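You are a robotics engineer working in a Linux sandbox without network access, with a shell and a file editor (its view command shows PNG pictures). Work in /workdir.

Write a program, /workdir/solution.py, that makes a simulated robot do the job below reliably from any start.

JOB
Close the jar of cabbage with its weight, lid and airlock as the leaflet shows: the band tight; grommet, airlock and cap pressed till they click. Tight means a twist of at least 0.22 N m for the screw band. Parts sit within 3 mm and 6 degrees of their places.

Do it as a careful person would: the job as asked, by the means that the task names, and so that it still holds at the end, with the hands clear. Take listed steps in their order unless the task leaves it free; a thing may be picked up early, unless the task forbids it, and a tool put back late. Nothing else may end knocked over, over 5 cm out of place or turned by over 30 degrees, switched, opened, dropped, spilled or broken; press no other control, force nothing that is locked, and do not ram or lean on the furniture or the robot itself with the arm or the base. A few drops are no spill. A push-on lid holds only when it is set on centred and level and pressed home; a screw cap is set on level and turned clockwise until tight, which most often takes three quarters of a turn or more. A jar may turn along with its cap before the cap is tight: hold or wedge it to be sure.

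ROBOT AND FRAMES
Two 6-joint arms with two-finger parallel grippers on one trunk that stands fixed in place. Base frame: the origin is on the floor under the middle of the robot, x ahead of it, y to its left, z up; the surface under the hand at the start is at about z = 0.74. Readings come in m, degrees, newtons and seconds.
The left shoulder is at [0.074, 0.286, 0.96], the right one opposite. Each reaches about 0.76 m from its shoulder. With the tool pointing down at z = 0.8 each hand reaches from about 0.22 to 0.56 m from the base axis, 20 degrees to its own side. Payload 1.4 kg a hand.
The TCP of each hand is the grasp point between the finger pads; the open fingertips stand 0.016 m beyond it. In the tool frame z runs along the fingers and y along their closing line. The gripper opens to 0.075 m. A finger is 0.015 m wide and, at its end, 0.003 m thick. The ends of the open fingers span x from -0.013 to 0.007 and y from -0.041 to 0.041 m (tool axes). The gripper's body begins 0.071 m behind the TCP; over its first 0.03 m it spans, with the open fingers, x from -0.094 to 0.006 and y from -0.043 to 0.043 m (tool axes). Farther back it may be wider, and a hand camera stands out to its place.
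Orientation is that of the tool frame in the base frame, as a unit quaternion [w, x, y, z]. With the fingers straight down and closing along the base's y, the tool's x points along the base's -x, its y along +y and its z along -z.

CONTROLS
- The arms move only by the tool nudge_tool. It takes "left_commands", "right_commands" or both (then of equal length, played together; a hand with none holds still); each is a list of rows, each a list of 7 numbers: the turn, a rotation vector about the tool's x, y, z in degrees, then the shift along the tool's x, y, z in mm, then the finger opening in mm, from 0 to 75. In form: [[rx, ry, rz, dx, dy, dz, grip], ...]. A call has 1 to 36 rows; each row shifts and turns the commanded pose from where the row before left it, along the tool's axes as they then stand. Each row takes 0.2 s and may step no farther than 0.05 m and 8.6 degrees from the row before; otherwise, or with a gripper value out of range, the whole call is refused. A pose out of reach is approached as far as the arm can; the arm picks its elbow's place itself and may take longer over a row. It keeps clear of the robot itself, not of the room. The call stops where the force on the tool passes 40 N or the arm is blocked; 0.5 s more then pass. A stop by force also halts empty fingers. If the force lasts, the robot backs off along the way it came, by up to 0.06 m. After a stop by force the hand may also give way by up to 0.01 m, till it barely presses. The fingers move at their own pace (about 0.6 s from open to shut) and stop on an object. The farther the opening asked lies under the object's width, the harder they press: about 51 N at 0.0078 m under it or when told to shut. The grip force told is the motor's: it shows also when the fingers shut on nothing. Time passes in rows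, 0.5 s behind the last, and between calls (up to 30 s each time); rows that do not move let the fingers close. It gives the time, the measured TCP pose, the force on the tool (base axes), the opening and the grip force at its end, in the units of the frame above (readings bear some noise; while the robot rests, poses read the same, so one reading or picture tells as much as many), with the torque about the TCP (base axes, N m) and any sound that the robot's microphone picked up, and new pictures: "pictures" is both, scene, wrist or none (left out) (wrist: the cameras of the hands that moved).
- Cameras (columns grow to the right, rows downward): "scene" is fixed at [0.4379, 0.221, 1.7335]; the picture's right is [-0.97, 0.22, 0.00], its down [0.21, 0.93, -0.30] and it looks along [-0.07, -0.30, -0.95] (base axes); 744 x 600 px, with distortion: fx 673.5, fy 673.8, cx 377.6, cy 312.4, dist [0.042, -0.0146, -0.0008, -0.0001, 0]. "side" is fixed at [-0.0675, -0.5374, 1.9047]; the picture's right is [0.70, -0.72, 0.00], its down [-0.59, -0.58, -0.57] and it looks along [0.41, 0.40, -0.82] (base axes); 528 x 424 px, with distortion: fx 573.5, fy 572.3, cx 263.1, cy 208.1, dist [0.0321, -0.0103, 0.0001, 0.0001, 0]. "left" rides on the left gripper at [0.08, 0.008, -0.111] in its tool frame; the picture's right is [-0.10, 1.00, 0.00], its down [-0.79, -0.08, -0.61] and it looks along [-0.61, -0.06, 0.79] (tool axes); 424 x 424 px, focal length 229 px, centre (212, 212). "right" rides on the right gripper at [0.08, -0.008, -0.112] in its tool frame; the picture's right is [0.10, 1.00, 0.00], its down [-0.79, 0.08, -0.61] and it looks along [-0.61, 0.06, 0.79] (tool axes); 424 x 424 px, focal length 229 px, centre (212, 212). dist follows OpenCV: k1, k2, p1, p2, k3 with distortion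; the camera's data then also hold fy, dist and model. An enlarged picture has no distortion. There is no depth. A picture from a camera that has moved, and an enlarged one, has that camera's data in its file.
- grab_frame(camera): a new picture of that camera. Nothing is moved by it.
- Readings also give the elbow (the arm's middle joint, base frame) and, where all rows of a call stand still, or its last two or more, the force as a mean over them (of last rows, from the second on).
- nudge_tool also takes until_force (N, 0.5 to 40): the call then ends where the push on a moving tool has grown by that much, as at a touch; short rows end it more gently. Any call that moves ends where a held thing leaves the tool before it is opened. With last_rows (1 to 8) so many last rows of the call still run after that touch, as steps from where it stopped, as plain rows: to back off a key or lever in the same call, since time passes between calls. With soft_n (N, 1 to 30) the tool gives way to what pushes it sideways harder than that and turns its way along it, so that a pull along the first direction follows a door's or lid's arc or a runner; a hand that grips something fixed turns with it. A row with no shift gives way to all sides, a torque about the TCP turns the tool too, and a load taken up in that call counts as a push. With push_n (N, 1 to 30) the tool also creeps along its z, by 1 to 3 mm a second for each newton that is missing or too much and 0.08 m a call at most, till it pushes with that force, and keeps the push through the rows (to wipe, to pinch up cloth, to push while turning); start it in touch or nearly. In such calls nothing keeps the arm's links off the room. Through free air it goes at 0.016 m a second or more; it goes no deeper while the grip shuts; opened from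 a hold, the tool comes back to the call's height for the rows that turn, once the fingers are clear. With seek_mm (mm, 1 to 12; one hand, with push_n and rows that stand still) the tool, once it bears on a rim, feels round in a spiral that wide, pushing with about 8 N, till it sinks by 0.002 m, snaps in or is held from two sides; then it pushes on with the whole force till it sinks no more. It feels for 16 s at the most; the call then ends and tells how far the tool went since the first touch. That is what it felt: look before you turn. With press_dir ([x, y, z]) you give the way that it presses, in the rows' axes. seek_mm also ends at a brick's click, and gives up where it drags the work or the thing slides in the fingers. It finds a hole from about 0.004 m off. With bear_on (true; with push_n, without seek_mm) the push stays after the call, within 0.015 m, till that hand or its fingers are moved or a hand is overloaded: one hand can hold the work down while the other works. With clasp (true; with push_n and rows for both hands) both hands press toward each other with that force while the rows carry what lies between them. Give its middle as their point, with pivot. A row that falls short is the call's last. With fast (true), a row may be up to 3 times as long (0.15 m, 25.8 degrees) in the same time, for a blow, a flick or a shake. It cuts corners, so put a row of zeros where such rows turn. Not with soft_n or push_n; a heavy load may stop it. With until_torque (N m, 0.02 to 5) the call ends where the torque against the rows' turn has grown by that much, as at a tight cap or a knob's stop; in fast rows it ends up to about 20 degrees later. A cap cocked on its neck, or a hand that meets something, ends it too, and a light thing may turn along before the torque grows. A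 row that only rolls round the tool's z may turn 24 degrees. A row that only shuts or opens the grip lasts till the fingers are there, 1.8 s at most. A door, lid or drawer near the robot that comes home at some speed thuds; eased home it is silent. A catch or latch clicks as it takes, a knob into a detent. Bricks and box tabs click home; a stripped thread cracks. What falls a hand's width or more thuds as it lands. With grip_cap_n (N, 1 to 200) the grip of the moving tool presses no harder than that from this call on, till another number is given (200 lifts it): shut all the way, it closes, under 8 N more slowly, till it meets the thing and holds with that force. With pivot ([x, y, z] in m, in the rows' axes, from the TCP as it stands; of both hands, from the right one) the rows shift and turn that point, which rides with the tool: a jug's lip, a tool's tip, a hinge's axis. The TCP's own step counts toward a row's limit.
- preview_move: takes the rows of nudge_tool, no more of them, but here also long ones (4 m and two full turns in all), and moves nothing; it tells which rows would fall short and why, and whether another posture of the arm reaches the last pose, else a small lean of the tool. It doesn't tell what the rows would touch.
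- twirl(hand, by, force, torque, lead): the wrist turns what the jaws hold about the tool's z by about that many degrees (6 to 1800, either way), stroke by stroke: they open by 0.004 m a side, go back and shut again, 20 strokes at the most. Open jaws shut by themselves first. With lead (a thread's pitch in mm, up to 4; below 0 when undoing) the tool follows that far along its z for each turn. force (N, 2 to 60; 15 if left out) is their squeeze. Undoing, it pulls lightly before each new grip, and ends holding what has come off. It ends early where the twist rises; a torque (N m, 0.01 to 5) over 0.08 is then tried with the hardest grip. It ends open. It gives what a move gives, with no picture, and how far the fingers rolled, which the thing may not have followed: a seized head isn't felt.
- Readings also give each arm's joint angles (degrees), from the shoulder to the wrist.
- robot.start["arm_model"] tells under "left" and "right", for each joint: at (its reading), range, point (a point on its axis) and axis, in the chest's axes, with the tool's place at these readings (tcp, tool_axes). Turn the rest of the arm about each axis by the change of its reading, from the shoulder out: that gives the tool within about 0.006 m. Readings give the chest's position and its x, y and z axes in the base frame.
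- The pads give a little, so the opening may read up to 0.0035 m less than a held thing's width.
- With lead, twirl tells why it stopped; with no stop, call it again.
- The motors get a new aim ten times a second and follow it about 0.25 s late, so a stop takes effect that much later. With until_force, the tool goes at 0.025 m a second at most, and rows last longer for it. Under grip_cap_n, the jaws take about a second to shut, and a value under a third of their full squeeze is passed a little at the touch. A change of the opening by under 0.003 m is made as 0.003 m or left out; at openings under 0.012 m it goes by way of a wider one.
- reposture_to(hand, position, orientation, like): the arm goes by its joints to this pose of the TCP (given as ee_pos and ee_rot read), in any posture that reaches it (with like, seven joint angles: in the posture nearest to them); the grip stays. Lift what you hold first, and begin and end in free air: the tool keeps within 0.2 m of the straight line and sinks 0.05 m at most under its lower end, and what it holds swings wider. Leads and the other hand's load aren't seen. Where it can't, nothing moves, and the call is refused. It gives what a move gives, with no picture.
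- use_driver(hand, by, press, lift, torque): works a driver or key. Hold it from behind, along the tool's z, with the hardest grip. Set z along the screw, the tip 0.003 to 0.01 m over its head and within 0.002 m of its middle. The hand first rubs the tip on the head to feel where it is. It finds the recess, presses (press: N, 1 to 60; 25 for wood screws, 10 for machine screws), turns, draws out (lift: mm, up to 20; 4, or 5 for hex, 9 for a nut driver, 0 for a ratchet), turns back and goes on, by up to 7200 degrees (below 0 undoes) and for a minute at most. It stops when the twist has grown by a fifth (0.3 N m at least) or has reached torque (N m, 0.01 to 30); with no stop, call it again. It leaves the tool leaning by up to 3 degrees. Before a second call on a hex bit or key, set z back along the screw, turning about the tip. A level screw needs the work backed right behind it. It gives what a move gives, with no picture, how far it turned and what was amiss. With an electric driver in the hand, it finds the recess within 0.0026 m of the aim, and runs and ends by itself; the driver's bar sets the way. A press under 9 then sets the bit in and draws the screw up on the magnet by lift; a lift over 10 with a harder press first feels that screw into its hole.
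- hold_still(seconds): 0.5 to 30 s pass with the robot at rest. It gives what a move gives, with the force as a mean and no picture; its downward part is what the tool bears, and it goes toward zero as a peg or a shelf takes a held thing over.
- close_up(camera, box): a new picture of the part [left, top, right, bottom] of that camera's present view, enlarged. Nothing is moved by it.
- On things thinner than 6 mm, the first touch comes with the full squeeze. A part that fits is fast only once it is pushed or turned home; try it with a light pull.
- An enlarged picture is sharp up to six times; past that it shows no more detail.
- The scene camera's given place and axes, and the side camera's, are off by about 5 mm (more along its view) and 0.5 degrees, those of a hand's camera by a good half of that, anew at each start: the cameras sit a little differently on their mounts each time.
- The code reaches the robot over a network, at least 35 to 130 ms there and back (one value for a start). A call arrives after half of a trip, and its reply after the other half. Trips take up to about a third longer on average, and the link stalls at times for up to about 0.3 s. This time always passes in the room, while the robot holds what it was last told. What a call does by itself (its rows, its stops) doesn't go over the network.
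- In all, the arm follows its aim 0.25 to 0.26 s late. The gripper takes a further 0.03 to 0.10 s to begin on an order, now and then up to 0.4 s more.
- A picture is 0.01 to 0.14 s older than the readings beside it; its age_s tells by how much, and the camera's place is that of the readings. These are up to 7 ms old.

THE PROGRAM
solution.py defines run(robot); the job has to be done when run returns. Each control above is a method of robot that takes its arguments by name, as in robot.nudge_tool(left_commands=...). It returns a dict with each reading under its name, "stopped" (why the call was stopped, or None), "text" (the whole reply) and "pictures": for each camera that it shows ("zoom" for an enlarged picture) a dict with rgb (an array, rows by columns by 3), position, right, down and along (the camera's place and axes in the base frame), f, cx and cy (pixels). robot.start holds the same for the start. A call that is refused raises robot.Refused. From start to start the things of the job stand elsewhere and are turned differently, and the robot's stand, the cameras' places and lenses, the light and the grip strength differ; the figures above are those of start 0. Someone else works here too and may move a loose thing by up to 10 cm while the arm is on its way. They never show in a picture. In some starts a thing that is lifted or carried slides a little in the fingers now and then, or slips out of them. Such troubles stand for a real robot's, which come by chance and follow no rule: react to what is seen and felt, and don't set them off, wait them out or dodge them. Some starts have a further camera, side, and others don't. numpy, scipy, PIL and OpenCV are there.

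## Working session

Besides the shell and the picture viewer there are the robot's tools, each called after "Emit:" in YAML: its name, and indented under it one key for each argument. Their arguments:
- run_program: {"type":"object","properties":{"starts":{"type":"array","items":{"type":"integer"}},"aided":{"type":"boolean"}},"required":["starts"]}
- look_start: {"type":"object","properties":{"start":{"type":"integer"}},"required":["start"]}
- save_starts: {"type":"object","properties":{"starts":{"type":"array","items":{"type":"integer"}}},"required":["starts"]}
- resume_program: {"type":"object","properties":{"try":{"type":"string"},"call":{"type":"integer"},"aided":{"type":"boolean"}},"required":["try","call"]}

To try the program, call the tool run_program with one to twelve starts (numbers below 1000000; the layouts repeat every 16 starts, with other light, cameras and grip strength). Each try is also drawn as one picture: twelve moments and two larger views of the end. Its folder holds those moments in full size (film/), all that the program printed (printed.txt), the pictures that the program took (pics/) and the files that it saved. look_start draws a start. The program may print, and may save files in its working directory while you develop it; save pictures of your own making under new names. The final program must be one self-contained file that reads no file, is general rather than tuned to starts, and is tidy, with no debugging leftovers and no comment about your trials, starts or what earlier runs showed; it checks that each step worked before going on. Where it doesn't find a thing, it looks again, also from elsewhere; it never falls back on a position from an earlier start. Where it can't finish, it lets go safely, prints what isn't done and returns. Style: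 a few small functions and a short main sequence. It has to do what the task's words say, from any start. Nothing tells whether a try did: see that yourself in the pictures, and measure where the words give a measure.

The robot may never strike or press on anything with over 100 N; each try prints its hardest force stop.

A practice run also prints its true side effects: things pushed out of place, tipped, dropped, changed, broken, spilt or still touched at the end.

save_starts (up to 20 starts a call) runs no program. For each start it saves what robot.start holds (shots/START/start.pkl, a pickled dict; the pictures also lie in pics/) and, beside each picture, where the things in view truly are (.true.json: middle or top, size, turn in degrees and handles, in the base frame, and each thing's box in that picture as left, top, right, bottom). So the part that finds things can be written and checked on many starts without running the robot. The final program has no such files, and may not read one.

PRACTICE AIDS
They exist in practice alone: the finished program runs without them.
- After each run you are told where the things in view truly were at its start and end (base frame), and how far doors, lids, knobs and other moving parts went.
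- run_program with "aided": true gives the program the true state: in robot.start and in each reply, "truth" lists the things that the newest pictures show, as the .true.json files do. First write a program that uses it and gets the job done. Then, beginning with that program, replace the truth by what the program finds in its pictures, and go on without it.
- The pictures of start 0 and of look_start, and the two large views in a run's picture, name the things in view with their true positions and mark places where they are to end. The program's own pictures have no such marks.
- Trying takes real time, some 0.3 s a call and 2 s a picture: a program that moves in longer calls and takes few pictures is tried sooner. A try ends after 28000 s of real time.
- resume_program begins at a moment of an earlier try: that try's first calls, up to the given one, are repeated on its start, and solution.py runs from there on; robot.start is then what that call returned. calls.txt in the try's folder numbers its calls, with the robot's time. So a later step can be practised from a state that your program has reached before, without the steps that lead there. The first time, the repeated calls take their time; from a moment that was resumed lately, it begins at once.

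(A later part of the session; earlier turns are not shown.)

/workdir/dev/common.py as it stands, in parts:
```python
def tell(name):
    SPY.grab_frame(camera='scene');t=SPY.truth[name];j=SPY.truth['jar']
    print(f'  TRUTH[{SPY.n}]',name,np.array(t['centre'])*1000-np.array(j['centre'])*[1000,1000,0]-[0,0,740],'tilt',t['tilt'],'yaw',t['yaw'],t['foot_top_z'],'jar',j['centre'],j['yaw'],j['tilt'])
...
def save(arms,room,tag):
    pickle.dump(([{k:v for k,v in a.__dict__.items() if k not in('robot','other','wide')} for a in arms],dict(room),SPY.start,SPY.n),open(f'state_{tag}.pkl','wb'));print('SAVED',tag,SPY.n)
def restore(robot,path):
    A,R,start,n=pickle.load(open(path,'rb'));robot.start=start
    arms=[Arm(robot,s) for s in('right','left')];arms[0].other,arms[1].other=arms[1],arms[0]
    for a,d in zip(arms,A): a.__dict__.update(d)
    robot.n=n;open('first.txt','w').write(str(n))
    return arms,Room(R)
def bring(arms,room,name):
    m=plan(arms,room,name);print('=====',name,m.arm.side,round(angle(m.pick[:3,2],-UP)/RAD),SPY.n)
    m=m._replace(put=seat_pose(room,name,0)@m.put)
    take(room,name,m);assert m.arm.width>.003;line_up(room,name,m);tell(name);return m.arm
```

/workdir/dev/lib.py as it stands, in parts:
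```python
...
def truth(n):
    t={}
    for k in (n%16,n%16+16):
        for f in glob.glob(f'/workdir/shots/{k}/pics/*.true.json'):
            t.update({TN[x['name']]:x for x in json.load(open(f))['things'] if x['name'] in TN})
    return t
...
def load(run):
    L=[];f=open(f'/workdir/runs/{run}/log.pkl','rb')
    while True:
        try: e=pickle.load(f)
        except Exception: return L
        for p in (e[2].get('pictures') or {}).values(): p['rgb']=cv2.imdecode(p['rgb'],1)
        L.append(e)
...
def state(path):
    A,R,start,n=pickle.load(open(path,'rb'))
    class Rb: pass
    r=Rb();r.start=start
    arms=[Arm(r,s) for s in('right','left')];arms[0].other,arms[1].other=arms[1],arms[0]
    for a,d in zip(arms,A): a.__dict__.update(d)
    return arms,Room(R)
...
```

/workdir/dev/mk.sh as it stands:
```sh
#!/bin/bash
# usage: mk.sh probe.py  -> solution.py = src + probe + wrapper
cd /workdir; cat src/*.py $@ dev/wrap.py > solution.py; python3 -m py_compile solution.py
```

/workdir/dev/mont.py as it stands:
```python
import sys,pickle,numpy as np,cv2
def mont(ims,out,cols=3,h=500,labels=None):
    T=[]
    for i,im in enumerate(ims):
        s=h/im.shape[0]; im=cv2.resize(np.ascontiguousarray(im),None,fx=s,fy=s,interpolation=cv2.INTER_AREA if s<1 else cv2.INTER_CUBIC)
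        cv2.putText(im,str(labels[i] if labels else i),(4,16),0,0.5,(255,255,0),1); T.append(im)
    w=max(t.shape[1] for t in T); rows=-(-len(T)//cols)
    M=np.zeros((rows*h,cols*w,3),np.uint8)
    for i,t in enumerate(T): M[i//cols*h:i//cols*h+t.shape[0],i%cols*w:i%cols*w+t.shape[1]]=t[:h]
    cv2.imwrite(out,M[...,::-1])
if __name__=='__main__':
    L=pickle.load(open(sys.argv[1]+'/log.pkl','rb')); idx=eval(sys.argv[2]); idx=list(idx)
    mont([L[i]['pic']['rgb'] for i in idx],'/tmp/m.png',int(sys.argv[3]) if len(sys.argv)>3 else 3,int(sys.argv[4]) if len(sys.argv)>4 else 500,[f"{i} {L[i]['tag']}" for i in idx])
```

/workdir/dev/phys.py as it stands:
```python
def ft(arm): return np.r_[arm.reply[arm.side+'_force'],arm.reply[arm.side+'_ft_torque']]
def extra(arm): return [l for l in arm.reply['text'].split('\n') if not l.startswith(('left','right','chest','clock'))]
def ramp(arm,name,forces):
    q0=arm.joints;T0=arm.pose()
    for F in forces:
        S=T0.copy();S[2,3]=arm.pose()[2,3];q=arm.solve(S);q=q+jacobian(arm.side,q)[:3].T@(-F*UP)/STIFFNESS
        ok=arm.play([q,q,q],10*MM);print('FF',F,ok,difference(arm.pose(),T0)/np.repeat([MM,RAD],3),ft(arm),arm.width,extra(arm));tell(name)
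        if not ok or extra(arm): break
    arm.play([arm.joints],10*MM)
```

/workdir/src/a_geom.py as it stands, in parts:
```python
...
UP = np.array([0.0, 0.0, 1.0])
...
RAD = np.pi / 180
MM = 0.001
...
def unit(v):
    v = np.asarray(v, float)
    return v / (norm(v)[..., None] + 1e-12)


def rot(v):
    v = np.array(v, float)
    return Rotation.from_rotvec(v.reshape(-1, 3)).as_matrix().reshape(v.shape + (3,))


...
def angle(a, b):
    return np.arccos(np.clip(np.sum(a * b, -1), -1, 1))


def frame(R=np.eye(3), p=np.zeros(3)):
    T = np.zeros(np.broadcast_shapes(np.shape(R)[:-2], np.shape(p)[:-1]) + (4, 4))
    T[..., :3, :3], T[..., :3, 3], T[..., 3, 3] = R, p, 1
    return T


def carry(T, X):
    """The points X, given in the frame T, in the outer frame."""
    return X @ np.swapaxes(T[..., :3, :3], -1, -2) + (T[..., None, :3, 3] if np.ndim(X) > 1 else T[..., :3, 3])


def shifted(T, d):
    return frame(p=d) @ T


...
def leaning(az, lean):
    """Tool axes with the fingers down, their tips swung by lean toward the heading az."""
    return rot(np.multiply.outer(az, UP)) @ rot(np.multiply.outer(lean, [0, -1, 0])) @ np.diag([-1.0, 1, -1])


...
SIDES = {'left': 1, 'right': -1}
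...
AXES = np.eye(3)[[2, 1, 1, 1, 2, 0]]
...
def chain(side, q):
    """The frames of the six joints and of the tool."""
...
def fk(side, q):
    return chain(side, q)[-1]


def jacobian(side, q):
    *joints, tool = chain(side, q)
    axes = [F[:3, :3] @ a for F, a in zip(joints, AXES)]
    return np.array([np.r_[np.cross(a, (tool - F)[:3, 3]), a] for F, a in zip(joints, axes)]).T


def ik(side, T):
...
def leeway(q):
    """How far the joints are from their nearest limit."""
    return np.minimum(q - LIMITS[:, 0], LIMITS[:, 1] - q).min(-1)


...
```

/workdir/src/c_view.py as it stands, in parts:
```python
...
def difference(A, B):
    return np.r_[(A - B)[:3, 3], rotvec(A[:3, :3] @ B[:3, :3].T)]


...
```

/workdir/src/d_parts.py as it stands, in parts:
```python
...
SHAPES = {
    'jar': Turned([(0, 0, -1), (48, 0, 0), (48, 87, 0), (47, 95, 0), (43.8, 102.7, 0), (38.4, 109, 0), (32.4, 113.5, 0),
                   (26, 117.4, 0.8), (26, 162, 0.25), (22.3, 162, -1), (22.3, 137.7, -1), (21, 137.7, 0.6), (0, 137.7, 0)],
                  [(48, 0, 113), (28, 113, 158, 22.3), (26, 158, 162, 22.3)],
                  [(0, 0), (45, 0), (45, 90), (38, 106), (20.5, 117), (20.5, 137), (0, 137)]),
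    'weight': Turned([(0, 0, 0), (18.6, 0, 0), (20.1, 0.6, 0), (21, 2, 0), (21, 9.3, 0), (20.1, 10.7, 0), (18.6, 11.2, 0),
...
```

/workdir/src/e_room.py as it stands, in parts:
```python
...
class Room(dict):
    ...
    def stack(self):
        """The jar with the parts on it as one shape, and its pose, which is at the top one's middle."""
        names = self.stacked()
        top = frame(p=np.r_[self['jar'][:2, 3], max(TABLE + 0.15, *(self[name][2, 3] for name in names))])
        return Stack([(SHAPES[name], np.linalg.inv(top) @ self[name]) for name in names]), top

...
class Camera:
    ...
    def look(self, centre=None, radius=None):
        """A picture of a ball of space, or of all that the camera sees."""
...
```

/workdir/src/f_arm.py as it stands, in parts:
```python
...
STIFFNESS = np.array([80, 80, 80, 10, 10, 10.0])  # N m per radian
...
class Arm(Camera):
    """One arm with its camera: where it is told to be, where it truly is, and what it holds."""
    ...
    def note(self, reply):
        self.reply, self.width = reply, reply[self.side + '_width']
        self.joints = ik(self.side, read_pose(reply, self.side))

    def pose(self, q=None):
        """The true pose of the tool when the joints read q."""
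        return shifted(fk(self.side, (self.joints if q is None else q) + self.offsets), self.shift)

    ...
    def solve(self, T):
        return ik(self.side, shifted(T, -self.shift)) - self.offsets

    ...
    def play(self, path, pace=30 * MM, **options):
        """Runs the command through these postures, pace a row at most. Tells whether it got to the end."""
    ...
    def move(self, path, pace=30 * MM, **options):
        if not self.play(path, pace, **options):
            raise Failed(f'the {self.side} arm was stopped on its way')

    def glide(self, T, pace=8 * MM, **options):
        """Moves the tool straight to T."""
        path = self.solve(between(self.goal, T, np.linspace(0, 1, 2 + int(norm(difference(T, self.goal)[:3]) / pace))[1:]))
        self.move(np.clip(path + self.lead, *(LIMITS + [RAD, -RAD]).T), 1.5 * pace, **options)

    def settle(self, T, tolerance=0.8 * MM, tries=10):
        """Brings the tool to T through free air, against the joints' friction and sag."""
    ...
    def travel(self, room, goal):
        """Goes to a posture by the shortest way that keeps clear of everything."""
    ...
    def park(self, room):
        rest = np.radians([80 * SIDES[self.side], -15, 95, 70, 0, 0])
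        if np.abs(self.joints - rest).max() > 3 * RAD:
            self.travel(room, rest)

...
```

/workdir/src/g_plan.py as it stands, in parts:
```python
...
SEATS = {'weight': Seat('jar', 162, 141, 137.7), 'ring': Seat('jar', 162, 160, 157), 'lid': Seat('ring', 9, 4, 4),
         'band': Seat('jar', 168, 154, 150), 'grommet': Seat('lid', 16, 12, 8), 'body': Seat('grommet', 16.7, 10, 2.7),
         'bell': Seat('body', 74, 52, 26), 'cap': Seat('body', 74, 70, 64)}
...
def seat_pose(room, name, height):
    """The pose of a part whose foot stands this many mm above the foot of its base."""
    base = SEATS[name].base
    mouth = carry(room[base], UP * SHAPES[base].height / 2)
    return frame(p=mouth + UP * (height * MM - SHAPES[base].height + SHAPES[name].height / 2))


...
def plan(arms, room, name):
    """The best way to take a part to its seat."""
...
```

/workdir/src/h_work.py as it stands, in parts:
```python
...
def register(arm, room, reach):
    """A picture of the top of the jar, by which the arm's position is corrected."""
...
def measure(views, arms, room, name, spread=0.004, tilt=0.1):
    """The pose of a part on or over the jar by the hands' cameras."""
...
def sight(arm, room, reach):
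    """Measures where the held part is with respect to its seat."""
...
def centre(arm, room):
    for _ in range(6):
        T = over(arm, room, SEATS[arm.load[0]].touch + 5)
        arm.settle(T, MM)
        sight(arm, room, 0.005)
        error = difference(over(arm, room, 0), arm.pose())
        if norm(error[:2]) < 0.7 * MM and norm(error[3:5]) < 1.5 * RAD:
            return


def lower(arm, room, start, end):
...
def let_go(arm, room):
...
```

```bash
cd /workdir && cut -c1-220 runs/023_start10/out.txt
```

```text
  register left 0.8 [-0.99 -1.32 -0.22 -0.18 -0.25 -0.  ]
  register right 0.74 [-1.12 -0.92  0.41  0.18 -0.13  0.  ]
  measure lid 0.82 [ 0.38  0.44  0.13  0.07 -0.06 -0.  ] off seat [0.38 0.44 4.13] tilt 0.1
  measure grommet 0.88 [ 0.35 -0.22  0.11 -1.43 -0.46 -0.  ] off seat [-0.94 -2.5  21.72] tilt 1.6
  register left 0.84 [ 0.32  0.98  0.51 -0.31 -0.26 -0.  ]
  register right 0.77 [-0.07 -0.13  0.05  0.12 -0.05  0.  ]
  measure lid 0.83 [ 0.04  0.04  0.06  0.07 -0.19 -0.  ] off seat [0.42 0.48 4.19] tilt 0.3
  measure grommet 0.88 [-0.06  0.06  0.07 -0.02  0.05 -0.  ] off seat [ 0.57  0.82 21.54] tilt 0.2
  register left 0.85 [ 0.48  0.51  0.09 -0.33 -0.25  0.  ]
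  register right 0.77 [-0.13 -0.07  0.04  0.12 -0.05  0.  ]
  measure lid 0.82 [-0.    0.01  0.03  0.03 -0.17 -0.  ] off seat [0.42 0.49 4.22] tilt 0.5
  measure grommet 0.87 [-0.02  0.   -0.03  0.04 -0.01  0.  ] off seat [ 0.93  0.26 21.62] tilt 0.1
  register left 0.85 [-0.   -0.02 -0.02 -0.32 -0.23 -0.  ]
  register right 0.78 [-0.01  0.04 -0.08  0.11 -0.07  0.  ]
  measure lid 0.82 [ 0.02 -0.01  0.    0.02 -0.08 -0.  ] off seat [0.44 0.48 4.23] tilt 0.5
  measure grommet 0.87 [-0.   -0.01 -0.   -0.04 -0.   -0.  ] off seat [ 0.9   0.23 21.59] tilt 0.2
  register left 0.85 [-0.01 -0.05  0.07 -0.31 -0.25  0.  ]
  register right 0.77 [-0.01 -0.04  0.08  0.13 -0.08  0.  ]
  measure lid 0.81 [-0.01 -0.01 -0.    0.02  0.02  0.  ] off seat [0.43 0.47 4.23] tilt 0.5
  measure grommet 0.87 [-0.01  0.    0.01  0.05  0.03  0.  ] off seat [ 0.88  0.19 21.56] tilt 0.1
  register left 0.85 [-0.   -0.06 -0.04 -0.31 -0.25  0.  ]
  register right 0.77 [-0.01  0.02  0.02  0.13 -0.07  0.  ]
  measure lid 0.81 [-0.01 -0.    0.   -0.02  0.04 -0.  ] off seat [0.42 0.46 4.23] tilt 0.5
  measure grommet 0.86 [ 0.01  0.01 -0.   -0.08 -0.07  0.  ] off seat [ 0.88  0.15 21.51] tilt 0.2
  TRUTH[453] grommet [  1.   1. 191.] tilt 0 yaw -72.0 [0.922, 0.94] jar [0.49, 0.031, 0.821] 14.0 0
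   lower 19.0 [ 0.53 -0.23  2.15] [-0.2, 0.6, 0.7]
   lower 17.0 [-0.27  0.44 -1.27] [0.4, 0.1, 1.0]
   lower 15.0 [-0.38  0.33  0.29] [1.0, 0.0, 1.1]
   lower 13.0 [ 0.51 -0.37  2.4 ] [-1.4, 1.1, -0.6]
  TRUTH[458] grommet [  2.   0. 185.] tilt 0 yaw -72.0 [0.916, 0.934] jar [0.49, 0.031, 0.821] 14.0 0
SAVED low 458
FF 2 True [-1.85  1.03 -2.71  0.29  0.4  -0.07] [ 1.   -1.    1.6   0.03  0.03 -0.01] 0.0189 []
  TRUTH[461] grommet [  0.   1. 182.] tilt 0 yaw -72.0 [0.913, 0.93] jar [0.49, 0.031, 0.821] 14.0 0
FF 4 True [-1.53  0.99 -6.61  0.22  0.54 -0.1 ] [ 2.5  -0.8   6.5  -0.01  0.03  0.  ] 0.0189 []
  TRUTH[463] grommet [  0.   1. 179.] tilt 0 yaw -72.0 [0.91, 0.927] jar [0.49, 0.031, 0.821] 14.0 0
FF 6 True [-1.97  0.7  -7.15 -0.04  0.14 -0.14] [ 1.2   0.1   8.    0.   -0.01 -0.02] 0.0189 []
  TRUTH[465] grommet [  1.   1. 179.] tilt 1 yaw -72.0 [0.91, 0.927] jar [0.49, 0.031, 0.821] 14.0 0
FF 8 True [-1.87  0.81 -7.56  0.    0.27 -0.1 ] [-1.6   1.2   5.9   0.02 -0.02 -0.04] 0.0189 []
  TRUTH[467] grommet [  1.   1. 179.] tilt 0 yaw -72.0 [0.91, 0.927] jar [0.49, 0.031, 0.821] 14.0 0
FF 10 True [-2.09  0.71 -8.15 -0.04  0.14 -0.14] [ 0.6  -0.4  11.8  -0.05 -0.02  0.01] 0.0189 []
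  TRUTH[469] grommet [  1.   0. 179.] tilt 1 yaw -72.0 [0.91, 0.927] jar [0.49, 0.031, 0.821] 14.0 0
FF 12 True [-2.27  0.8  -8.55 -0.06  0.31  0.25] [-0.8  -0.5  12.4   0.   -0.01 -0.02] 0.0189 []
  TRUTH[471] grommet [  1.   0. 179.] tilt 1 yaw -71.0 [0.91, 0.927] jar [0.49, 0.031, 0.821] 14.0 0
FF 14 True [-2.48  0.71 -9.09  0.18  0.58  0.15] [-1.    1.9  13.5  -0.08 -0.06 -0.01] 0.0189 []
  TRUTH[473] grommet [  1.   0. 179.] tilt 1 yaw -71.0 [0.91, 0.927] jar [0.49, 0.031, 0.821] 14.0 0
FF 16 True [-2.69  1.12 -9.47  0.08  0.62  0.13] [ 0.1   0.8  16.5  -0.08 -0.06  0.  ] 0.0189 []
  TRUTH[475] grommet [  1.   0. 179.] tilt 1 yaw -71.0 [0.91, 0.927] jar [0.49, 0.031, 0.821] 14.0 0
FF 18 True [-3.61  1.22 -9.94  0.04  0.52  0.13] [-0.4   0.8  16.5  -0.03 -0.05 -0.01] 0.0189 []
  TRUTH[477] grommet [  1.   0. 179.] tilt 1 yaw -71.0 [0.91, 0.927] jar [0.49, 0.031, 0.821] 14.0 0
FF 20 True [ -4.34   1.84 -11.55   0.22   0.69   0.15] [-0.3   0.5  19.6   0.   -0.02  0.  ] 0.0189 ['heard: snap']
  TRUTH[479] grommet [  1.   1. 178.] tilt 0 yaw -71.0 [0.909, 0.926] jar [0.49, 0.031, 0.821] 14.0 0
  register left 0.84 [ 0.5   0.19 -0.17 -0.28 -0.26 -0.  ]
  register right 0.77 [-0.19  0.27 -0.03  0.15 -0.12  0.  ]
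  measure lid 0.55 [ 0.03  0.   -0.02  0.02  0.16  0.  ] off seat [0.45 0.47 4.21] tilt 0.4
  measure grommet 0.77 [ 0.02 -0.01  0.01  0.33  0.84  0.01] off seat [0.   0.04 8.14] tilt 0.3
SAVED pressed 482
calls 482 cpu 7
```

```bash
cd /workdir
python3 - <<'E'
exec(open('dev/lib.py').read())
L=load('023_start10')
for n,kw,r in L:
    if 'heard' in r['text']: print({k:v for k,v in r.items() if k not in('text','truth','pictures')}); print(r['text'][:200])
arms,room=state('runs/023_start10/state_pressed.pkl')
for k in ['body','bell','cap','airlock board','jar']: print(k,room[k][:3,3]*1000,room[k][:3,2])
room['grommet']=seat_pose(room,'grommet',8);arms[1].load=None
for name in ['body','bell','cap']:
    t=time.time()
    try:
        m=plan(arms,room,name);print(name,m.arm.side,angle(m.pick[:3,2],-UP)/RAD,m.pick[:3,3]*1000,time.time()-t)
    except Failed as e: print(e)
    room[name]=seat_pose(room,name,SEATS[name].home)
E
```

```text
{'stopped': None, 'clock': 537.1, 'left_ee_pos': [0.4855, 0.0358, 0.9333], 'left_ee_rot': [0.207, 0.336, 0.917, -0.053], 'left_force': [-0.3, 0.5, 19.6], 'left_mean force': [0.03, 0.95, 19.61], 'left_ft_torque': [0.0, -0.02, 0.0], 'left_width': 0.0189, 'left_grip_force': 52.8, 'left_joint angles': [32.2, 39.6, 0.0, 62.6, 53.2, 89.0, -7.8], 'left_elbow': [0.219, 0.2, 1.1629], 'right_ee_pos': [0.3775, -0.0911, 1.0148], 'right_ee_rot': [0.358, -0.382, 0.833, 0.177], 'right_force': [0.3, 0.6, -0.7], 'right_mean force': [-0.16, -0.14, 0.13], 'right_ft_torque': [-0.03, 0.0, -0.03], 'right_width': 0.0751, 'right_grip_force': 0.1, 'right_joint angles': [27.7, -6.4, 0.0, 112.4, 29.4, 73.2, -14.6], 'right_elbow': [0.051, -0.3041, 1.2219], "left joints allow a turn about the tool's z of": [110.0, -130.0], 'chest position': [-0.0002, -0.0, 0.9601], 'chest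 axes': [[1.0, 0.0, 0.0003], [0.0, 1.0, 0.0], [-0.0003, 0.0, 1.0]], 'heard': 'snap'}
clock: 537.1
left_ee_pos: [0.4855, 0.0358, 0.9333]
left_ee_rot: [0.207, 0.336, 0.917, -0.053]
left_force: [-0.3, 0.5, 19.6]
left_mean force: [0.03, 0.95, 19.61]
left_ft_torque: [0.0, -0.02, 0.0]
left_
body [ 486.45 -267.67  757.98] [ 1.   -0.01  0.  ]
bell [ 428.7  -152.17  772.76] [0. 0. 1.]
cap [ 366.06 -197.35  764.1 ] [-0.  0.  1.]
airlock board [ 424.39 -167.79  749.  ] [0. 0. 1.]
jar [484.75  26.03 819.95] [-0. -0.  1.]
body right 89.99999999999999 [-4.  0. 27.] 1.4200477600097656
bell left 29.99999999999999 [-4.52  5.02 23.69] 2.27583646774292
cap left 29.99999999999999 [-3.38  5.85 13.64] 1.8919992446899414
```

```bash
cd /workdir && cat > dev/p11.py <<'E'
def run(robot):
    arms=[Arm(robot,s) for s in('right','left')];arms[0].other,arms[1].other=arms[1],arms[0]
    for a,lean in zip(arms,(50,38)):
        sg=SIDES[a.side];a.grip=0
        T=frame(leaning(20*sg*RAD,lean*RAD),[0.55,0.46*sg,0.95]);a.move([ik(a.side,T)])
        T=shifted(T,[0,0,-0.17]);a.move([ik(a.side,T)])
        for i in range(22):
            T=shifted(T,[0,0,-0.004]);a.move([ik(a.side,T)])
            if (a.pose()-T)[2,3]>0.011: break
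        q0=a.joints;J=jacobian(a.side,q0);dq=J[:3].T@(-UP)/STIFFNESS;print(a.side,q0/RAD,dq/RAD)
        def rep(tag): print(tag,a.reply['clock'],(a.joints-q0)/RAD,(a.pose()-fk(a.side,q0))[:3,3]/MM,ft(a),a.reply['stopped'],extra(a))
        # plain push_n along the direction that gives a vertical force
        d=unit(J[:3]@dq);print('dir',d)
        for F in (10,18,26):
            a.note(robot.nudge_tool(**{a.side+'_commands':[[0]*7]*24},push_n=F*-d[2],press_dir=(d@a.pose()[:3,:3]).tolist()));rep(f'push {F}')
        a.note(robot.nudge_tool(**{a.side+'_commands':[[0,0,0,0,0,-30,0]]*3}));rep('up')
        print(robot.preview_move(**{a.side+'_commands':[[0,0,0,0,0,-30,0]]})['text'][:600])
        a.note(robot.reposture_to(hand=a.side,position=(fk(a.side,q0)[:3,3]+.06*UP).tolist(),orientation=np.roll(Rotation.from_matrix(fk(a.side,q0)[:3,:3]).as_quat(),1).tolist()));a.aim=ik(a.side,shifted(fk(a.side,q0),.06*UP));rep('re')
        a.move([q0],10*MM)
        F0=.17/dq[3]
        for F in np.arange(F0,F0*1.5,.5):
            ok=a.play([q0+dq*F]*3,10*MM);rep(f'FF {F:.1f} lag {(q0+dq*F-a.joints)/RAD}')
            if not ok: break
        a.move([q0],10*MM);a.move([q0+dq*F0],10*MM)
        a.note(robot.nudge_tool(**{a.side+'_commands':[[0]*7]*24},push_n=26*-d[2],press_dir=(d@a.pose()[:3,:3]).tolist()));rep('FF+push 26')
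E
dev/mk.sh dev/common.py dev/phys.py dev/p11.py
```

```text
(no output)
```

Emit:
run_program:
  starts: [0]
  aided: true

```text
start 0: the program ran to its end; ended at 49 s after 29 calls; force stops 0; side effects: none; picture: runs/024_start0/film.png
truly, at the start (base frame, m): fermenting jar middle [0.416, -0.057, 0.821], turned -108.0 degrees; clay weight middle [0.484, 0.08, 0.768], turned -101.0 degrees; sealing ring middle [0.527, 0.19, 0.762], turned 180.0 degrees; pierced lid middle [0.34, 0.094, 0.761], turned 22.0 degrees; float bell middle [0.511, -0.32, 0.756], turned -43.0 degrees; screw band middle [0.383, 0.229, 0.763], turned -133.0 degrees; rubber grommet middle [0.512, -0.262, 0.748], turned -57.0 degrees; airlock body middle [0.459, -0.158, 0.757], turned 87.0 degrees; airlock cap middle [0.352, -0.287, 0.758], turned -79.0 degrees; airlock board middle [0.43, -0.26, 0.749], turned -90.0 degrees; lid board middle [0.448, 0.134, 0.749], turned -101.0 degrees
truly, at the end (base frame, m): fermenting jar middle [0.416, -0.057, 0.821], turned -108.0 degrees; clay weight middle [0.484, 0.08, 0.768], turned -101.0 degrees; sealing ring middle [0.527, 0.19, 0.762], turned 180.0 degrees; pierced lid middle [0.34, 0.094, 0.761], turned 22.0 degrees; float bell middle [0.511, -0.32, 0.756], turned -43.0 degrees; screw band middle [0.383, 0.229, 0.763], turned -133.0 degrees; rubber grommet middle [0.512, -0.262, 0.748], turned -57.0 degrees; airlock body middle [0.459, -0.158, 0.757], turned 87.0 degrees; airlock cap middle [0.352, -0.287, 0.758], turned -79.0 degrees; airlock board middle [0.43, -0.26, 0.749], turned -90.0 degrees; lid board middle [0.448, 0.134, 0.749], turned -101.0 degrees
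```

```bash
cd /workdir && cut -c1-330 runs/024_start0/out.txt
```

```text
right [-17.54  47.06 111.35 -28.88  -1.84   1.73] [ 0.    0.36  0.22  0.9   0.01 -0.  ]
dir [-0.62  0.2  -0.76]
push 10 19.5 [-0.02  0.62  2.83 -6.65  0.07 -0.04] [-0.5  0.1 -1.4] [-3.    1.   14.2   0.47  1.49 -0.01] None []
push 18 24.8 [ 0.05  0.27  3.88 -8.43 -0.27 -0.2 ] [-1.  -0.2  1.4] [-1.4   1.2  20.    0.93  3.29 -0.15] None []
push 26 30.2 [  0.23  -0.41   6.69 -13.61  -0.94  -0.83] [-2.5 -0.6  8.3] [-4.2   2.8  32.5   1.44  5.02 -0.31] None []
up 31.4 [  0.52 -11.99  29.02 -16.44  -0.81  -0.03] [-104.7   34.5    0.9] [ 0.9   0.1  -1.6  -0.01 -0.05  0.  ] None []
every row is in reach
re 32.6 [  0.4  -10.55   0.54   9.6   -0.68   0.09] [-0.8  2.  62. ] [-3.3   0.2  -0.2  -0.04 -0.03  0.  ] None []
FF 10.8 lag [-0.08  4.17  2.07  8.5   0.25 -0.08] 37.7 [ 0.08 -0.33  0.28  1.24 -0.09  0.07] [-4.4  1.9 -2. ] [-3.5   1.3  12.6  -0.02 -0.07  0.03] None []
FF 11.3 lag [-0.08  4.35  2.15  8.98  0.1  -0.02] 38.9 [ 0.08 -0.33  0.31  1.21  0.06  0.02] [-4.4  2.3 -2.1] [-2.8   1.3  14.   -0.02 -0.08 -0.02] None []
FF 11.8 lag [-0.04  4.53  2.09  9.69  0.07 -0.01] 40.0 [ 0.04 -0.34  0.48  0.95  0.1   0.  ] [-4.7  2.2 -2.2] [-2.5   0.8  12.4  -0.04 -0.12  0.01] None []
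FF 12.3 lag [-0.04  4.66  2.37  9.66  0.11  0.03] 41.2 [ 0.04 -0.28  0.3   1.43  0.07 -0.04] [-5.3  2.2 -3. ] [-2.5   0.5  14.2  -0.06 -0.12 -0.01] None []
FF 12.8 lag [-0.07  4.84  2.43 10.16  0.14  0.  ] 42.4 [ 0.07 -0.29  0.35  1.38  0.04 -0.01] [-5.4  2.5 -3.1] [-3.7   1.   14.2  -0.02 -0.08  0.02] None []
FF 13.3 lag [-0.08  4.99  2.26 11.18  0.09  0.08] 43.6 [ 0.08 -0.26  0.63  0.81  0.11 -0.09] [-5.5  2.7 -3.3] [-2.3   1.1  15.2  -0.05 -0.11  0.04] None []
  [27] stopped: stopped in row 3 (right hand): the arm was blocked (hand on something outside); the commanded pose is now the measured one
FF 13.8 lag [-0.13  5.22  2.4  13.7   0.01 -0.03] 45.2 [ 0.13 -0.31  0.6  -1.25  0.19  0.02] [1.6 1.3 3. ] [ 1.   -0.2  -0.4   0.01 -0.08 -0.02] stopped in row 3 (right hand): the arm was blocked (hand on something outside); the commanded pose is now the measured one ['stops so far: 1', 'stopped in row 3 (right hand): the arm wa
  [29] stopped: stopped in row 11 (right hand): the arm was blocked (hand on something outside); the commanded pose is now the measured one
Traceback (most recent call last):
  File "solution.py", line 1240, in run
    try: _main(SPY)
         ~~~~~^^^^^
  File "solution.py", line 1211, in run
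    a.move([q0],10*MM);a.move([q0+dq*F0],10*MM)
                       ~~~~~~^^^^^^^^^^^^^^^^^^
  File "solution.py", line 793, in move
    raise Failed(f'the {self.side} arm was stopped on its way')
<run_path>.Failed: the right arm was stopped on its way
calls 29 cpu 0
```

```bash
cd /workdir
cat > dev/p11.py <<'E'
def run(robot):
    arms=[Arm(robot,s) for s in('right','left')];arms[0].other,arms[1].other=arms[1],arms[0]
    for a,lean in zip(arms,(38,38)):
        sg=SIDES[a.side];a.grip=0
        T=frame(leaning(20*sg*RAD,lean*RAD),[0.55,0.46*sg,0.95]);a.move([ik(a.side,T)])
        T=shifted(T,[0,0,-0.17]);a.move([ik(a.side,T)])
        for i in range(22):
            T=shifted(T,[0,0,-0.004]);a.move([ik(a.side,T)])
            if (a.pose()-T)[2,3]>0.011: break
        q0=a.joints;J=jacobian(a.side,q0);dq=J[:3].T@(-UP)/STIFFNESS;print(a.side,q0/RAD,dq/RAD)
        def rep(tag): print(tag,a.reply['clock'],(a.joints-q0)/RAD,(a.pose()-fk(a.side,q0))[:3,3]/MM,ft(a),a.reply.get(a.side+'_mean force'),a.reply['stopped'])
        d=unit(J[:3]@dq);print('dir',d)
        F0=.16/dq[3];a.move([q0+dq*F0]*3,10*MM);rep(f'FF {F0}')
        if a.side=='left':
          for F in (18,22,26,30):
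            a.note(robot.nudge_tool(**{a.side+'_commands':[[0]*7]*18},push_n=F*-d[2],press_dir=(d@a.pose()[:3,:3]).tolist()));rep(f'FF+push {F}')
            if a.reply['stopped']: break
        else:
          for F in (20,24,28):
            t=a.reply['clock'];ok=a.play([q0+dq*F,q0+dq*F0],50*MM);rep(f'pulse {F} {a.reply["clock"]-t}')
            if not ok: break
E
dev/mk.sh dev/common.py dev/phys.py dev/p11.py
```

```text
(no output)
```

Emit:
run_program:
  starts: [0]
  aided: true

```text
start 0: the program ran to its end; ended at 43 s after 29 calls; force stops 0; side effects: none; picture: runs/025_start0/film.png
truly, at the start (base frame, m): fermenting jar middle [0.416, -0.057, 0.821], turned -108.0 degrees; clay weight middle [0.484, 0.08, 0.768], turned -101.0 degrees; sealing ring middle [0.527, 0.19, 0.762], turned 180.0 degrees; pierced lid middle [0.34, 0.094, 0.761], turned 22.0 degrees; float bell middle [0.511, -0.32, 0.756], turned -43.0 degrees; screw band middle [0.383, 0.229, 0.763], turned -133.0 degrees; rubber grommet middle [0.512, -0.262, 0.748], turned -57.0 degrees; airlock body middle [0.459, -0.158, 0.757], turned 87.0 degrees; airlock cap middle [0.352, -0.287, 0.758], turned -79.0 degrees; airlock board middle [0.43, -0.26, 0.749], turned -90.0 degrees; lid board middle [0.448, 0.134, 0.749], turned -101.0 degrees
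truly, at the end (base frame, m): fermenting jar middle [0.416, -0.057, 0.821], turned -108.0 degrees; clay weight middle [0.484, 0.08, 0.768], turned -101.0 degrees; sealing ring middle [0.527, 0.19, 0.762], turned 180.0 degrees; pierced lid middle [0.34, 0.094, 0.761], turned 22.0 degrees; float bell middle [0.511, -0.32, 0.756], turned -43.0 degrees; screw band middle [0.383, 0.229, 0.763], turned -133.0 degrees; rubber grommet middle [0.512, -0.262, 0.748], turned -57.0 degrees; airlock body middle [0.459, -0.158, 0.757], turned 87.0 degrees; airlock cap middle [0.352, -0.287, 0.758], turned -79.0 degrees; airlock board middle [0.43, -0.26, 0.749], turned -90.0 degrees; lid board middle [0.448, 0.134, 0.749], turned -101.0 degrees
```

```bash
cd /workdir && cut -c1-330 runs/025_start0/out.txt
```

```text
right [-17.74  48.13  97.96  -4.36  -1.34   1.92] [ 0.    0.36  0.22  0.65  0.01 -0.  ]
dir [-0.65  0.21 -0.73]
FF 14.002017258979132 17.1 [ 0.06  0.04  0.16  0.66 -0.12 -0.03] [-3.5  1.3 -2.5] [-1.9   0.   12.4  -0.04 -0.09  0.  ] [-0.76, 0.2, 13.66] None
pulse 20 1.3999999999999986 18.5 [-0.14  0.03  0.17  0.67  0.   -0.19] [-4.  -0.2 -2.4] [-1.5   1.1  15.4   0.   -0.09 -0.04] None None
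pulse 24 1.3000000000000007 19.8 [-0.08  0.    0.34  0.38 -0.03 -0.12] [-3.8  0.3 -2.5] [-1.8   0.9  16.   -0.04 -0.11 -0.03] None None
pulse 28 1.8000000000000007 21.6 [ 0.12  0.09  0.08  0.68 -0.26 -0.02] [-3.2  1.3 -2.5] [-2.5   0.4  15.9   0.   -0.11  0.05] None None
left [17.84 46.69 97.97 -3.01  1.19 -1.99] [ 0.    0.36  0.22  0.66 -0.01  0.  ]
dir [-0.65 -0.21 -0.73]
FF 13.961773240099664 38.5 [-0.01  0.28  0.22  0.34  0.14 -0.05] [-3.6 -0.9 -4.2] [ 0.4   0.6  12.5   0.05 -0.04 -0.01] [0.42, -0.14, 12.61] None
  [29] stopped: stopped in row 18 (left hand): the arm was blocked (hand on something outside); the commanded pose is now the measured one
FF+push 18 43.2 [  0.08  -2.01   9.17 -15.11  -0.03   0.1 ] [0.  0.7 2.1] [-0.4   0.9   0.1   0.02 -0.06  0.  ] [0.86, -0.02, 15.76] stopped in row 18 (left hand): the arm was blocked (hand on something outside); the commanded pose is now the measured one
calls 29 cpu 0
```

```bash
cd /workdir
cat > /tmp/a.py <<'E'
exec(open('dev/lib.py').read())
def lever(side,q,P):
    *J,tool=chain(side,q)
    return np.stack([np.cross(F[...,:3,:3]@a,P-F[...,:3,3])[...,2] for F,a in zip(J,AXES)],-1)
az,lean=(v.ravel() for v in np.meshgrid(np.arange(-180,180,5)*RAD,np.arange(-90,91,2.5)*RAD))
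R2=leaning(az,lean)
az3,lean3,r3=(v.ravel() for v in np.meshgrid(np.arange(-180,180,10)*RAD,np.arange(0,91,5)*RAD,np.arange(-180,180,10)*RAD))
R3=leaning(az3,lean3)@rot(np.outer(r3,UP))
for n in list(range(16))+[(0.62,0),(0.66,0)]:
    c=np.array(truth(n)['jar']['centre']) if isinstance(n,int) else np.array([*n,0]);out=[]
    for z in (.905,.926,.988):
        P=np.r_[c[:2],z]
        for R,A,Ln in ((R2,az,lean),(R3,az3,lean3)):
            best=(0,)
            for side in SIDES:
                tip=np.c_[np.where(R[:,2,0]<0,.006,-.0045),0*A,0*A+.016]
                T=frame(R,P-np.einsum('nij,nj->ni',R,tip));q=ik(side,T);ok=leeway(q)>2*RAD
                F=np.where(ok,(.19*STIFFNESS/(np.abs(lever(side,q,P))+1e-6)).min(1),0);i=np.argmax(np.minimum(F,40)-np.abs(Ln))
                if F[i]>best[0]: best=(F[i],side[0],A[i]/RAD,Ln[i]/RAD)
            out.append('%4.0f %s az%4.0f l%3.0f'%best if best[0] else '-')
    print(n,c[:2]*1000,' | '.join(out))
E
python3 /tmp/a.py
```

```text
0 [416. -57.]   37 r az 130 l -2 |   37 r az -10 l  5 |   37 r az 130 l -2 |   37 r az -10 l  5 |   37 r az  70 l 12 |   37 r az  30 l  5
1 [504. -53.]   31 r az -85 l -7 |   34 r az -30 l 90 |   31 r az 150 l -7 |   34 r az -30 l 90 |   31 r az  85 l 38 |   34 r az -30 l 90
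2 [ 453. -108.]   37 r az -70 l -2 |   37 r az-170 l  5 |   37 r az -70 l -2 |   37 r az -70 l  5 |   36 r az  45 l 12 |   37 r az -10 l  5
3 [417. -59.]   37 r az 130 l -2 |   37 r az  10 l  5 |   37 r az 130 l -2 |   37 r az  10 l  5 |   37 r az  70 l 12 |   37 r az  30 l  5
4 [478. -79.]   34 r az 125 l -5 |   37 r az  90 l 90 |   34 r az 130 l -5 |   37 r az  90 l 90 |   34 r az  20 l 18 |   37 r az  90 l 90
5 [402. -76.]   39 r az 130 l -2 |   39 r az 130 l  5 |   39 r az 130 l -2 |   39 r az 130 l  5 |   39 r az 155 l -2 |   39 r az  60 l  5
6 [479. -64.]   33 r az 125 l -5 |   36 r az -30 l 90 |   33 r az 135 l -5 |   36 r az -30 l 90 |   33 r az  55 l 20 |   36 r az -30 l 90
7 [401.  13.]   36 l az-155 l -5 |   39 l az-100 l 90 |   36 l az-155 l -5 |   39 l az-100 l 90 |   36 l az  -5 l 15 |   39 l az-100 l 90
8 [528. -34.]   29 r az  60 l 22 |   31 r az -30 l 90 |   29 r az  60 l 25 |   31 r az -30 l 90 |   26 r az -20 l 40 |   31 r az -30 l 90
9 [407. -85.]   39 r az -65 l -2 |   39 r az -20 l  5 |   39 r az -65 l -2 |   39 r az -20 l  5 |   39 r az 150 l -2 |   39 r az   0 l  5
10 [491.  33.]   31 l az-145 l -7 |   34 l az -90 l 90 |   31 l az  90 l -7 |   34 l az -90 l 90 |   31 l az  25 l 35 |   34 l az -90 l 90
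11 [440.  82.]   37 l az-125 l -2 |   40 l az -90 l 90 |   37 l az-125 l -2 |   40 l az -90 l 90 |   36 l az -45 l 12 |   40 l az -90 l 90
12 [438. -21.]   34 r az -60 l -5 |   35 l az-100 l 90 |   34 r az 135 l -5 |   35 l az-100 l 90 |   34 r az  15 l 18 |   35 l az-100 l 90
13 [ 568. -128.]   29 r az -15 l 22 |   32 r az -40 l 90 |   29 r az  30 l 22 |   32 r az -40 l 90 |   27 r az -35 l 42 |   32 r az -40 l 90
14 [488. -47.]   32 r az -75 l -5 |   35 r az  90 l 90 |   32 r az 150 l -7 |   35 r az  90 l 90 |   32 r az  90 l 35 |   35 r az  90 l 90
15 [426. -81.]   38 r az -65 l -2 |   40 r az  90 l 90 |   38 r az -65 l -2 |   40 r az  90 l 90 |   38 r az -90 l -5 |   40 r az  90 l 90
(0.62, 0) [620.   0.]   23 l az  40 l 88 |   26 l az  40 l 90 |   23 l az  40 l 88 |   26 l az  30 l 90 |   21 l az  40 l 90 |   26 l az  30 l 90
(0.66, 0) [660.   0.]   17 l az  35 l 88 |   17 l az  20 l 70 |   17 l az  35 l 88 |   17 l az  20 l 85 |   15 l az -85 l 88 |   17 l az  20 l 90
```

```bash
cd /workdir
cat >> dev/phys.py <<'E'
def strength(side,q,P):
    *J,tool=chain(side,q)
    lever=np.stack([np.cross(F[...,:3,:3]@a,P-F[...,:3,3])[...,2] for F,a in zip(J,AXES)],-1)
    return (.185*STIFFNESS/(np.abs(lever)+1e-6)).min(-1)
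def tip_press(arms,room,name,opening):
    az,lean=(v.ravel() for v in np.meshgrid(np.arange(-180,180,10)*RAD,np.arange(5,51,2.5)*RAD));R=leaning(az,lean);tip=np.array([.006,0,.016])
    top=lambda: carry(room[name],UP*SHAPES[name].height/2)
    T=frame(R,top()-R@tip);best=[]
    for a in arms:
        q=a.solve(T);ok=np.minimum(leeway(q),leeway(a.solve(shifted(T,.02*UP))))>2*RAD
        F=strength(a.side,q+a.offsets,top()-a.shift);v=np.where(ok,np.minimum(F,30)-12*lean,-99);i=v.argmax();best.append((v[i],a,i,F[i]))
    _,arm,i,F=max(best,key=lambda b:b[0]);print('tip press',arm.side,az[i]/RAD,lean[i]/RAD,F)
    arm.other.park(room);arm.grip=opening;arm.travel(room,arm.solve(shifted(T[i],.02*UP)))
    for gap,reach in((.02,.015),(.005,.005),(.004,.003)):
        arm.settle(shifted(T[i],gap*UP),.8*MM);register(arm,room,reach)
    arm.settle(shifted(T[i],.004*UP),.6*MM);arm.glide(shifted(T[i],-.004*UP),2*MM);arm.look(top(),.04);print('PIC',SPY.n);tell(name);T0=arm.pose()
    for f in np.arange(4,F+.1,2):
        S=frame(T0[:3,:3],carry(arm.pose(),tip)-T0[:3,:3]@tip);q=arm.solve(S);J=jacobian(arm.side,q);w=np.r_[-f*UP,np.cross(fk(arm.side,q)[:3,:3]@tip,-f*UP)]
        ok=arm.play([q+J.T@w/STIFFNESS]*3,10*MM);print('FF',f,ok,difference(arm.pose(),T0)/np.repeat([MM,RAD],3),ft(arm),arm.width,extra(arm));tell(name)
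        if not ok or extra(arm): break
    arm.look(top(),.04);print('PIC',SPY.n)
    arm.play([arm.solve(T0)],10*MM);arm.lead*=0;arm.meant=arm.aim;arm.glide(shifted(T0,.02*UP));tell(name)
    return arm
E
cat > dev/p10.py <<'E'
def run(robot):
    arms,room=restore(robot,'/workdir/runs/023_start10/state_pressed.pkl');arm=arms[1]
    let_go(arm,room);room['grommet']=seat_pose(room,'grommet',8);tell('grommet')
    name='body';s=SEATS[name];arm=bring(arms,room,name);save(arms,room,'over');lower(arm,room,s.touch+3,s.touch-5);tell(name)
    ramp(arm,name,[2,3,4,5]);sight(arm,room,.005);save(arms,room,'low');let_go(arm,room);tell(name);save(arms,room,'free')
    room[name]=measure([register(a,room,.005) for a in arms],arms,room,name).pose
    tip_press(arms,room,name,.028);save(arms,room,'pressed')
E
sed -i 's/arm.settle(T, MM)/arm.settle(T, 0.7 * MM)/' src/h_work.py; dev/mk.sh dev/common.py dev/phys.py dev/p10.py
```

```text
(no output)
```

Emit:
resume_program:
  try: "023_start10"
  call: 482
  aided: true

```text
start 10: the program ran to its end; ended at 695 s after 145 calls; force stops 0; side effects: kraut airlock on the floor; picture: runs/026_start10/film.png
truly, at the start (base frame, m): fermenting jar middle [0.491, 0.033, 0.821], turned 24.0 degrees; clay weight middle [0.485, 0.172, 0.768], turned -84.0 degrees; sealing ring middle [0.454, 0.286, 0.762], turned -164.0 degrees; pierced lid middle [0.393, 0.163, 0.766], turned -84.0 degrees; float bell middle [0.434, -0.144, 0.774], turned 45.0 degrees; screw band middle [0.384, 0.254, 0.768], turned -84.0 degrees; rubber grommet middle [0.394, -0.124, 0.758], turned -90.0 degrees; airlock body middle [0.493, -0.259, 0.757], turned -99.0 degrees; airlock cap middle [0.372, -0.19, 0.764], turned 33.0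 degrees; airlock board middle [0.43, -0.16, 0.749], turned -90.0 degrees; lid board middle [0.434, 0.213, 0.749], turned -84.0 degrees
truly, at the end (base frame, m): fermenting jar middle [0.49, 0.031, 0.821], turned 14.0 degrees; pierced lid middle [0.491, 0.032, 0.909], turned -96.0 degrees; float bell middle [0.432, -0.142, 0.774], turned 45.0 degrees; screw band middle [0.49, 0.031, 0.9], turned 68.0 degrees; rubber grommet middle [0.491, 0.032, 0.918], turned -71.0 degrees; airlock body middle [-0.018, -0.512, 0.017], turned -15.0 degrees; airlock cap middle [0.37, -0.188, 0.764], turned 33.0 degrees; lid board middle [0.434, 0.213, 0.749], turned -84.0 degrees; airlock board middle [0.428, -0.158, 0.749], turned -90.0 degrees
```

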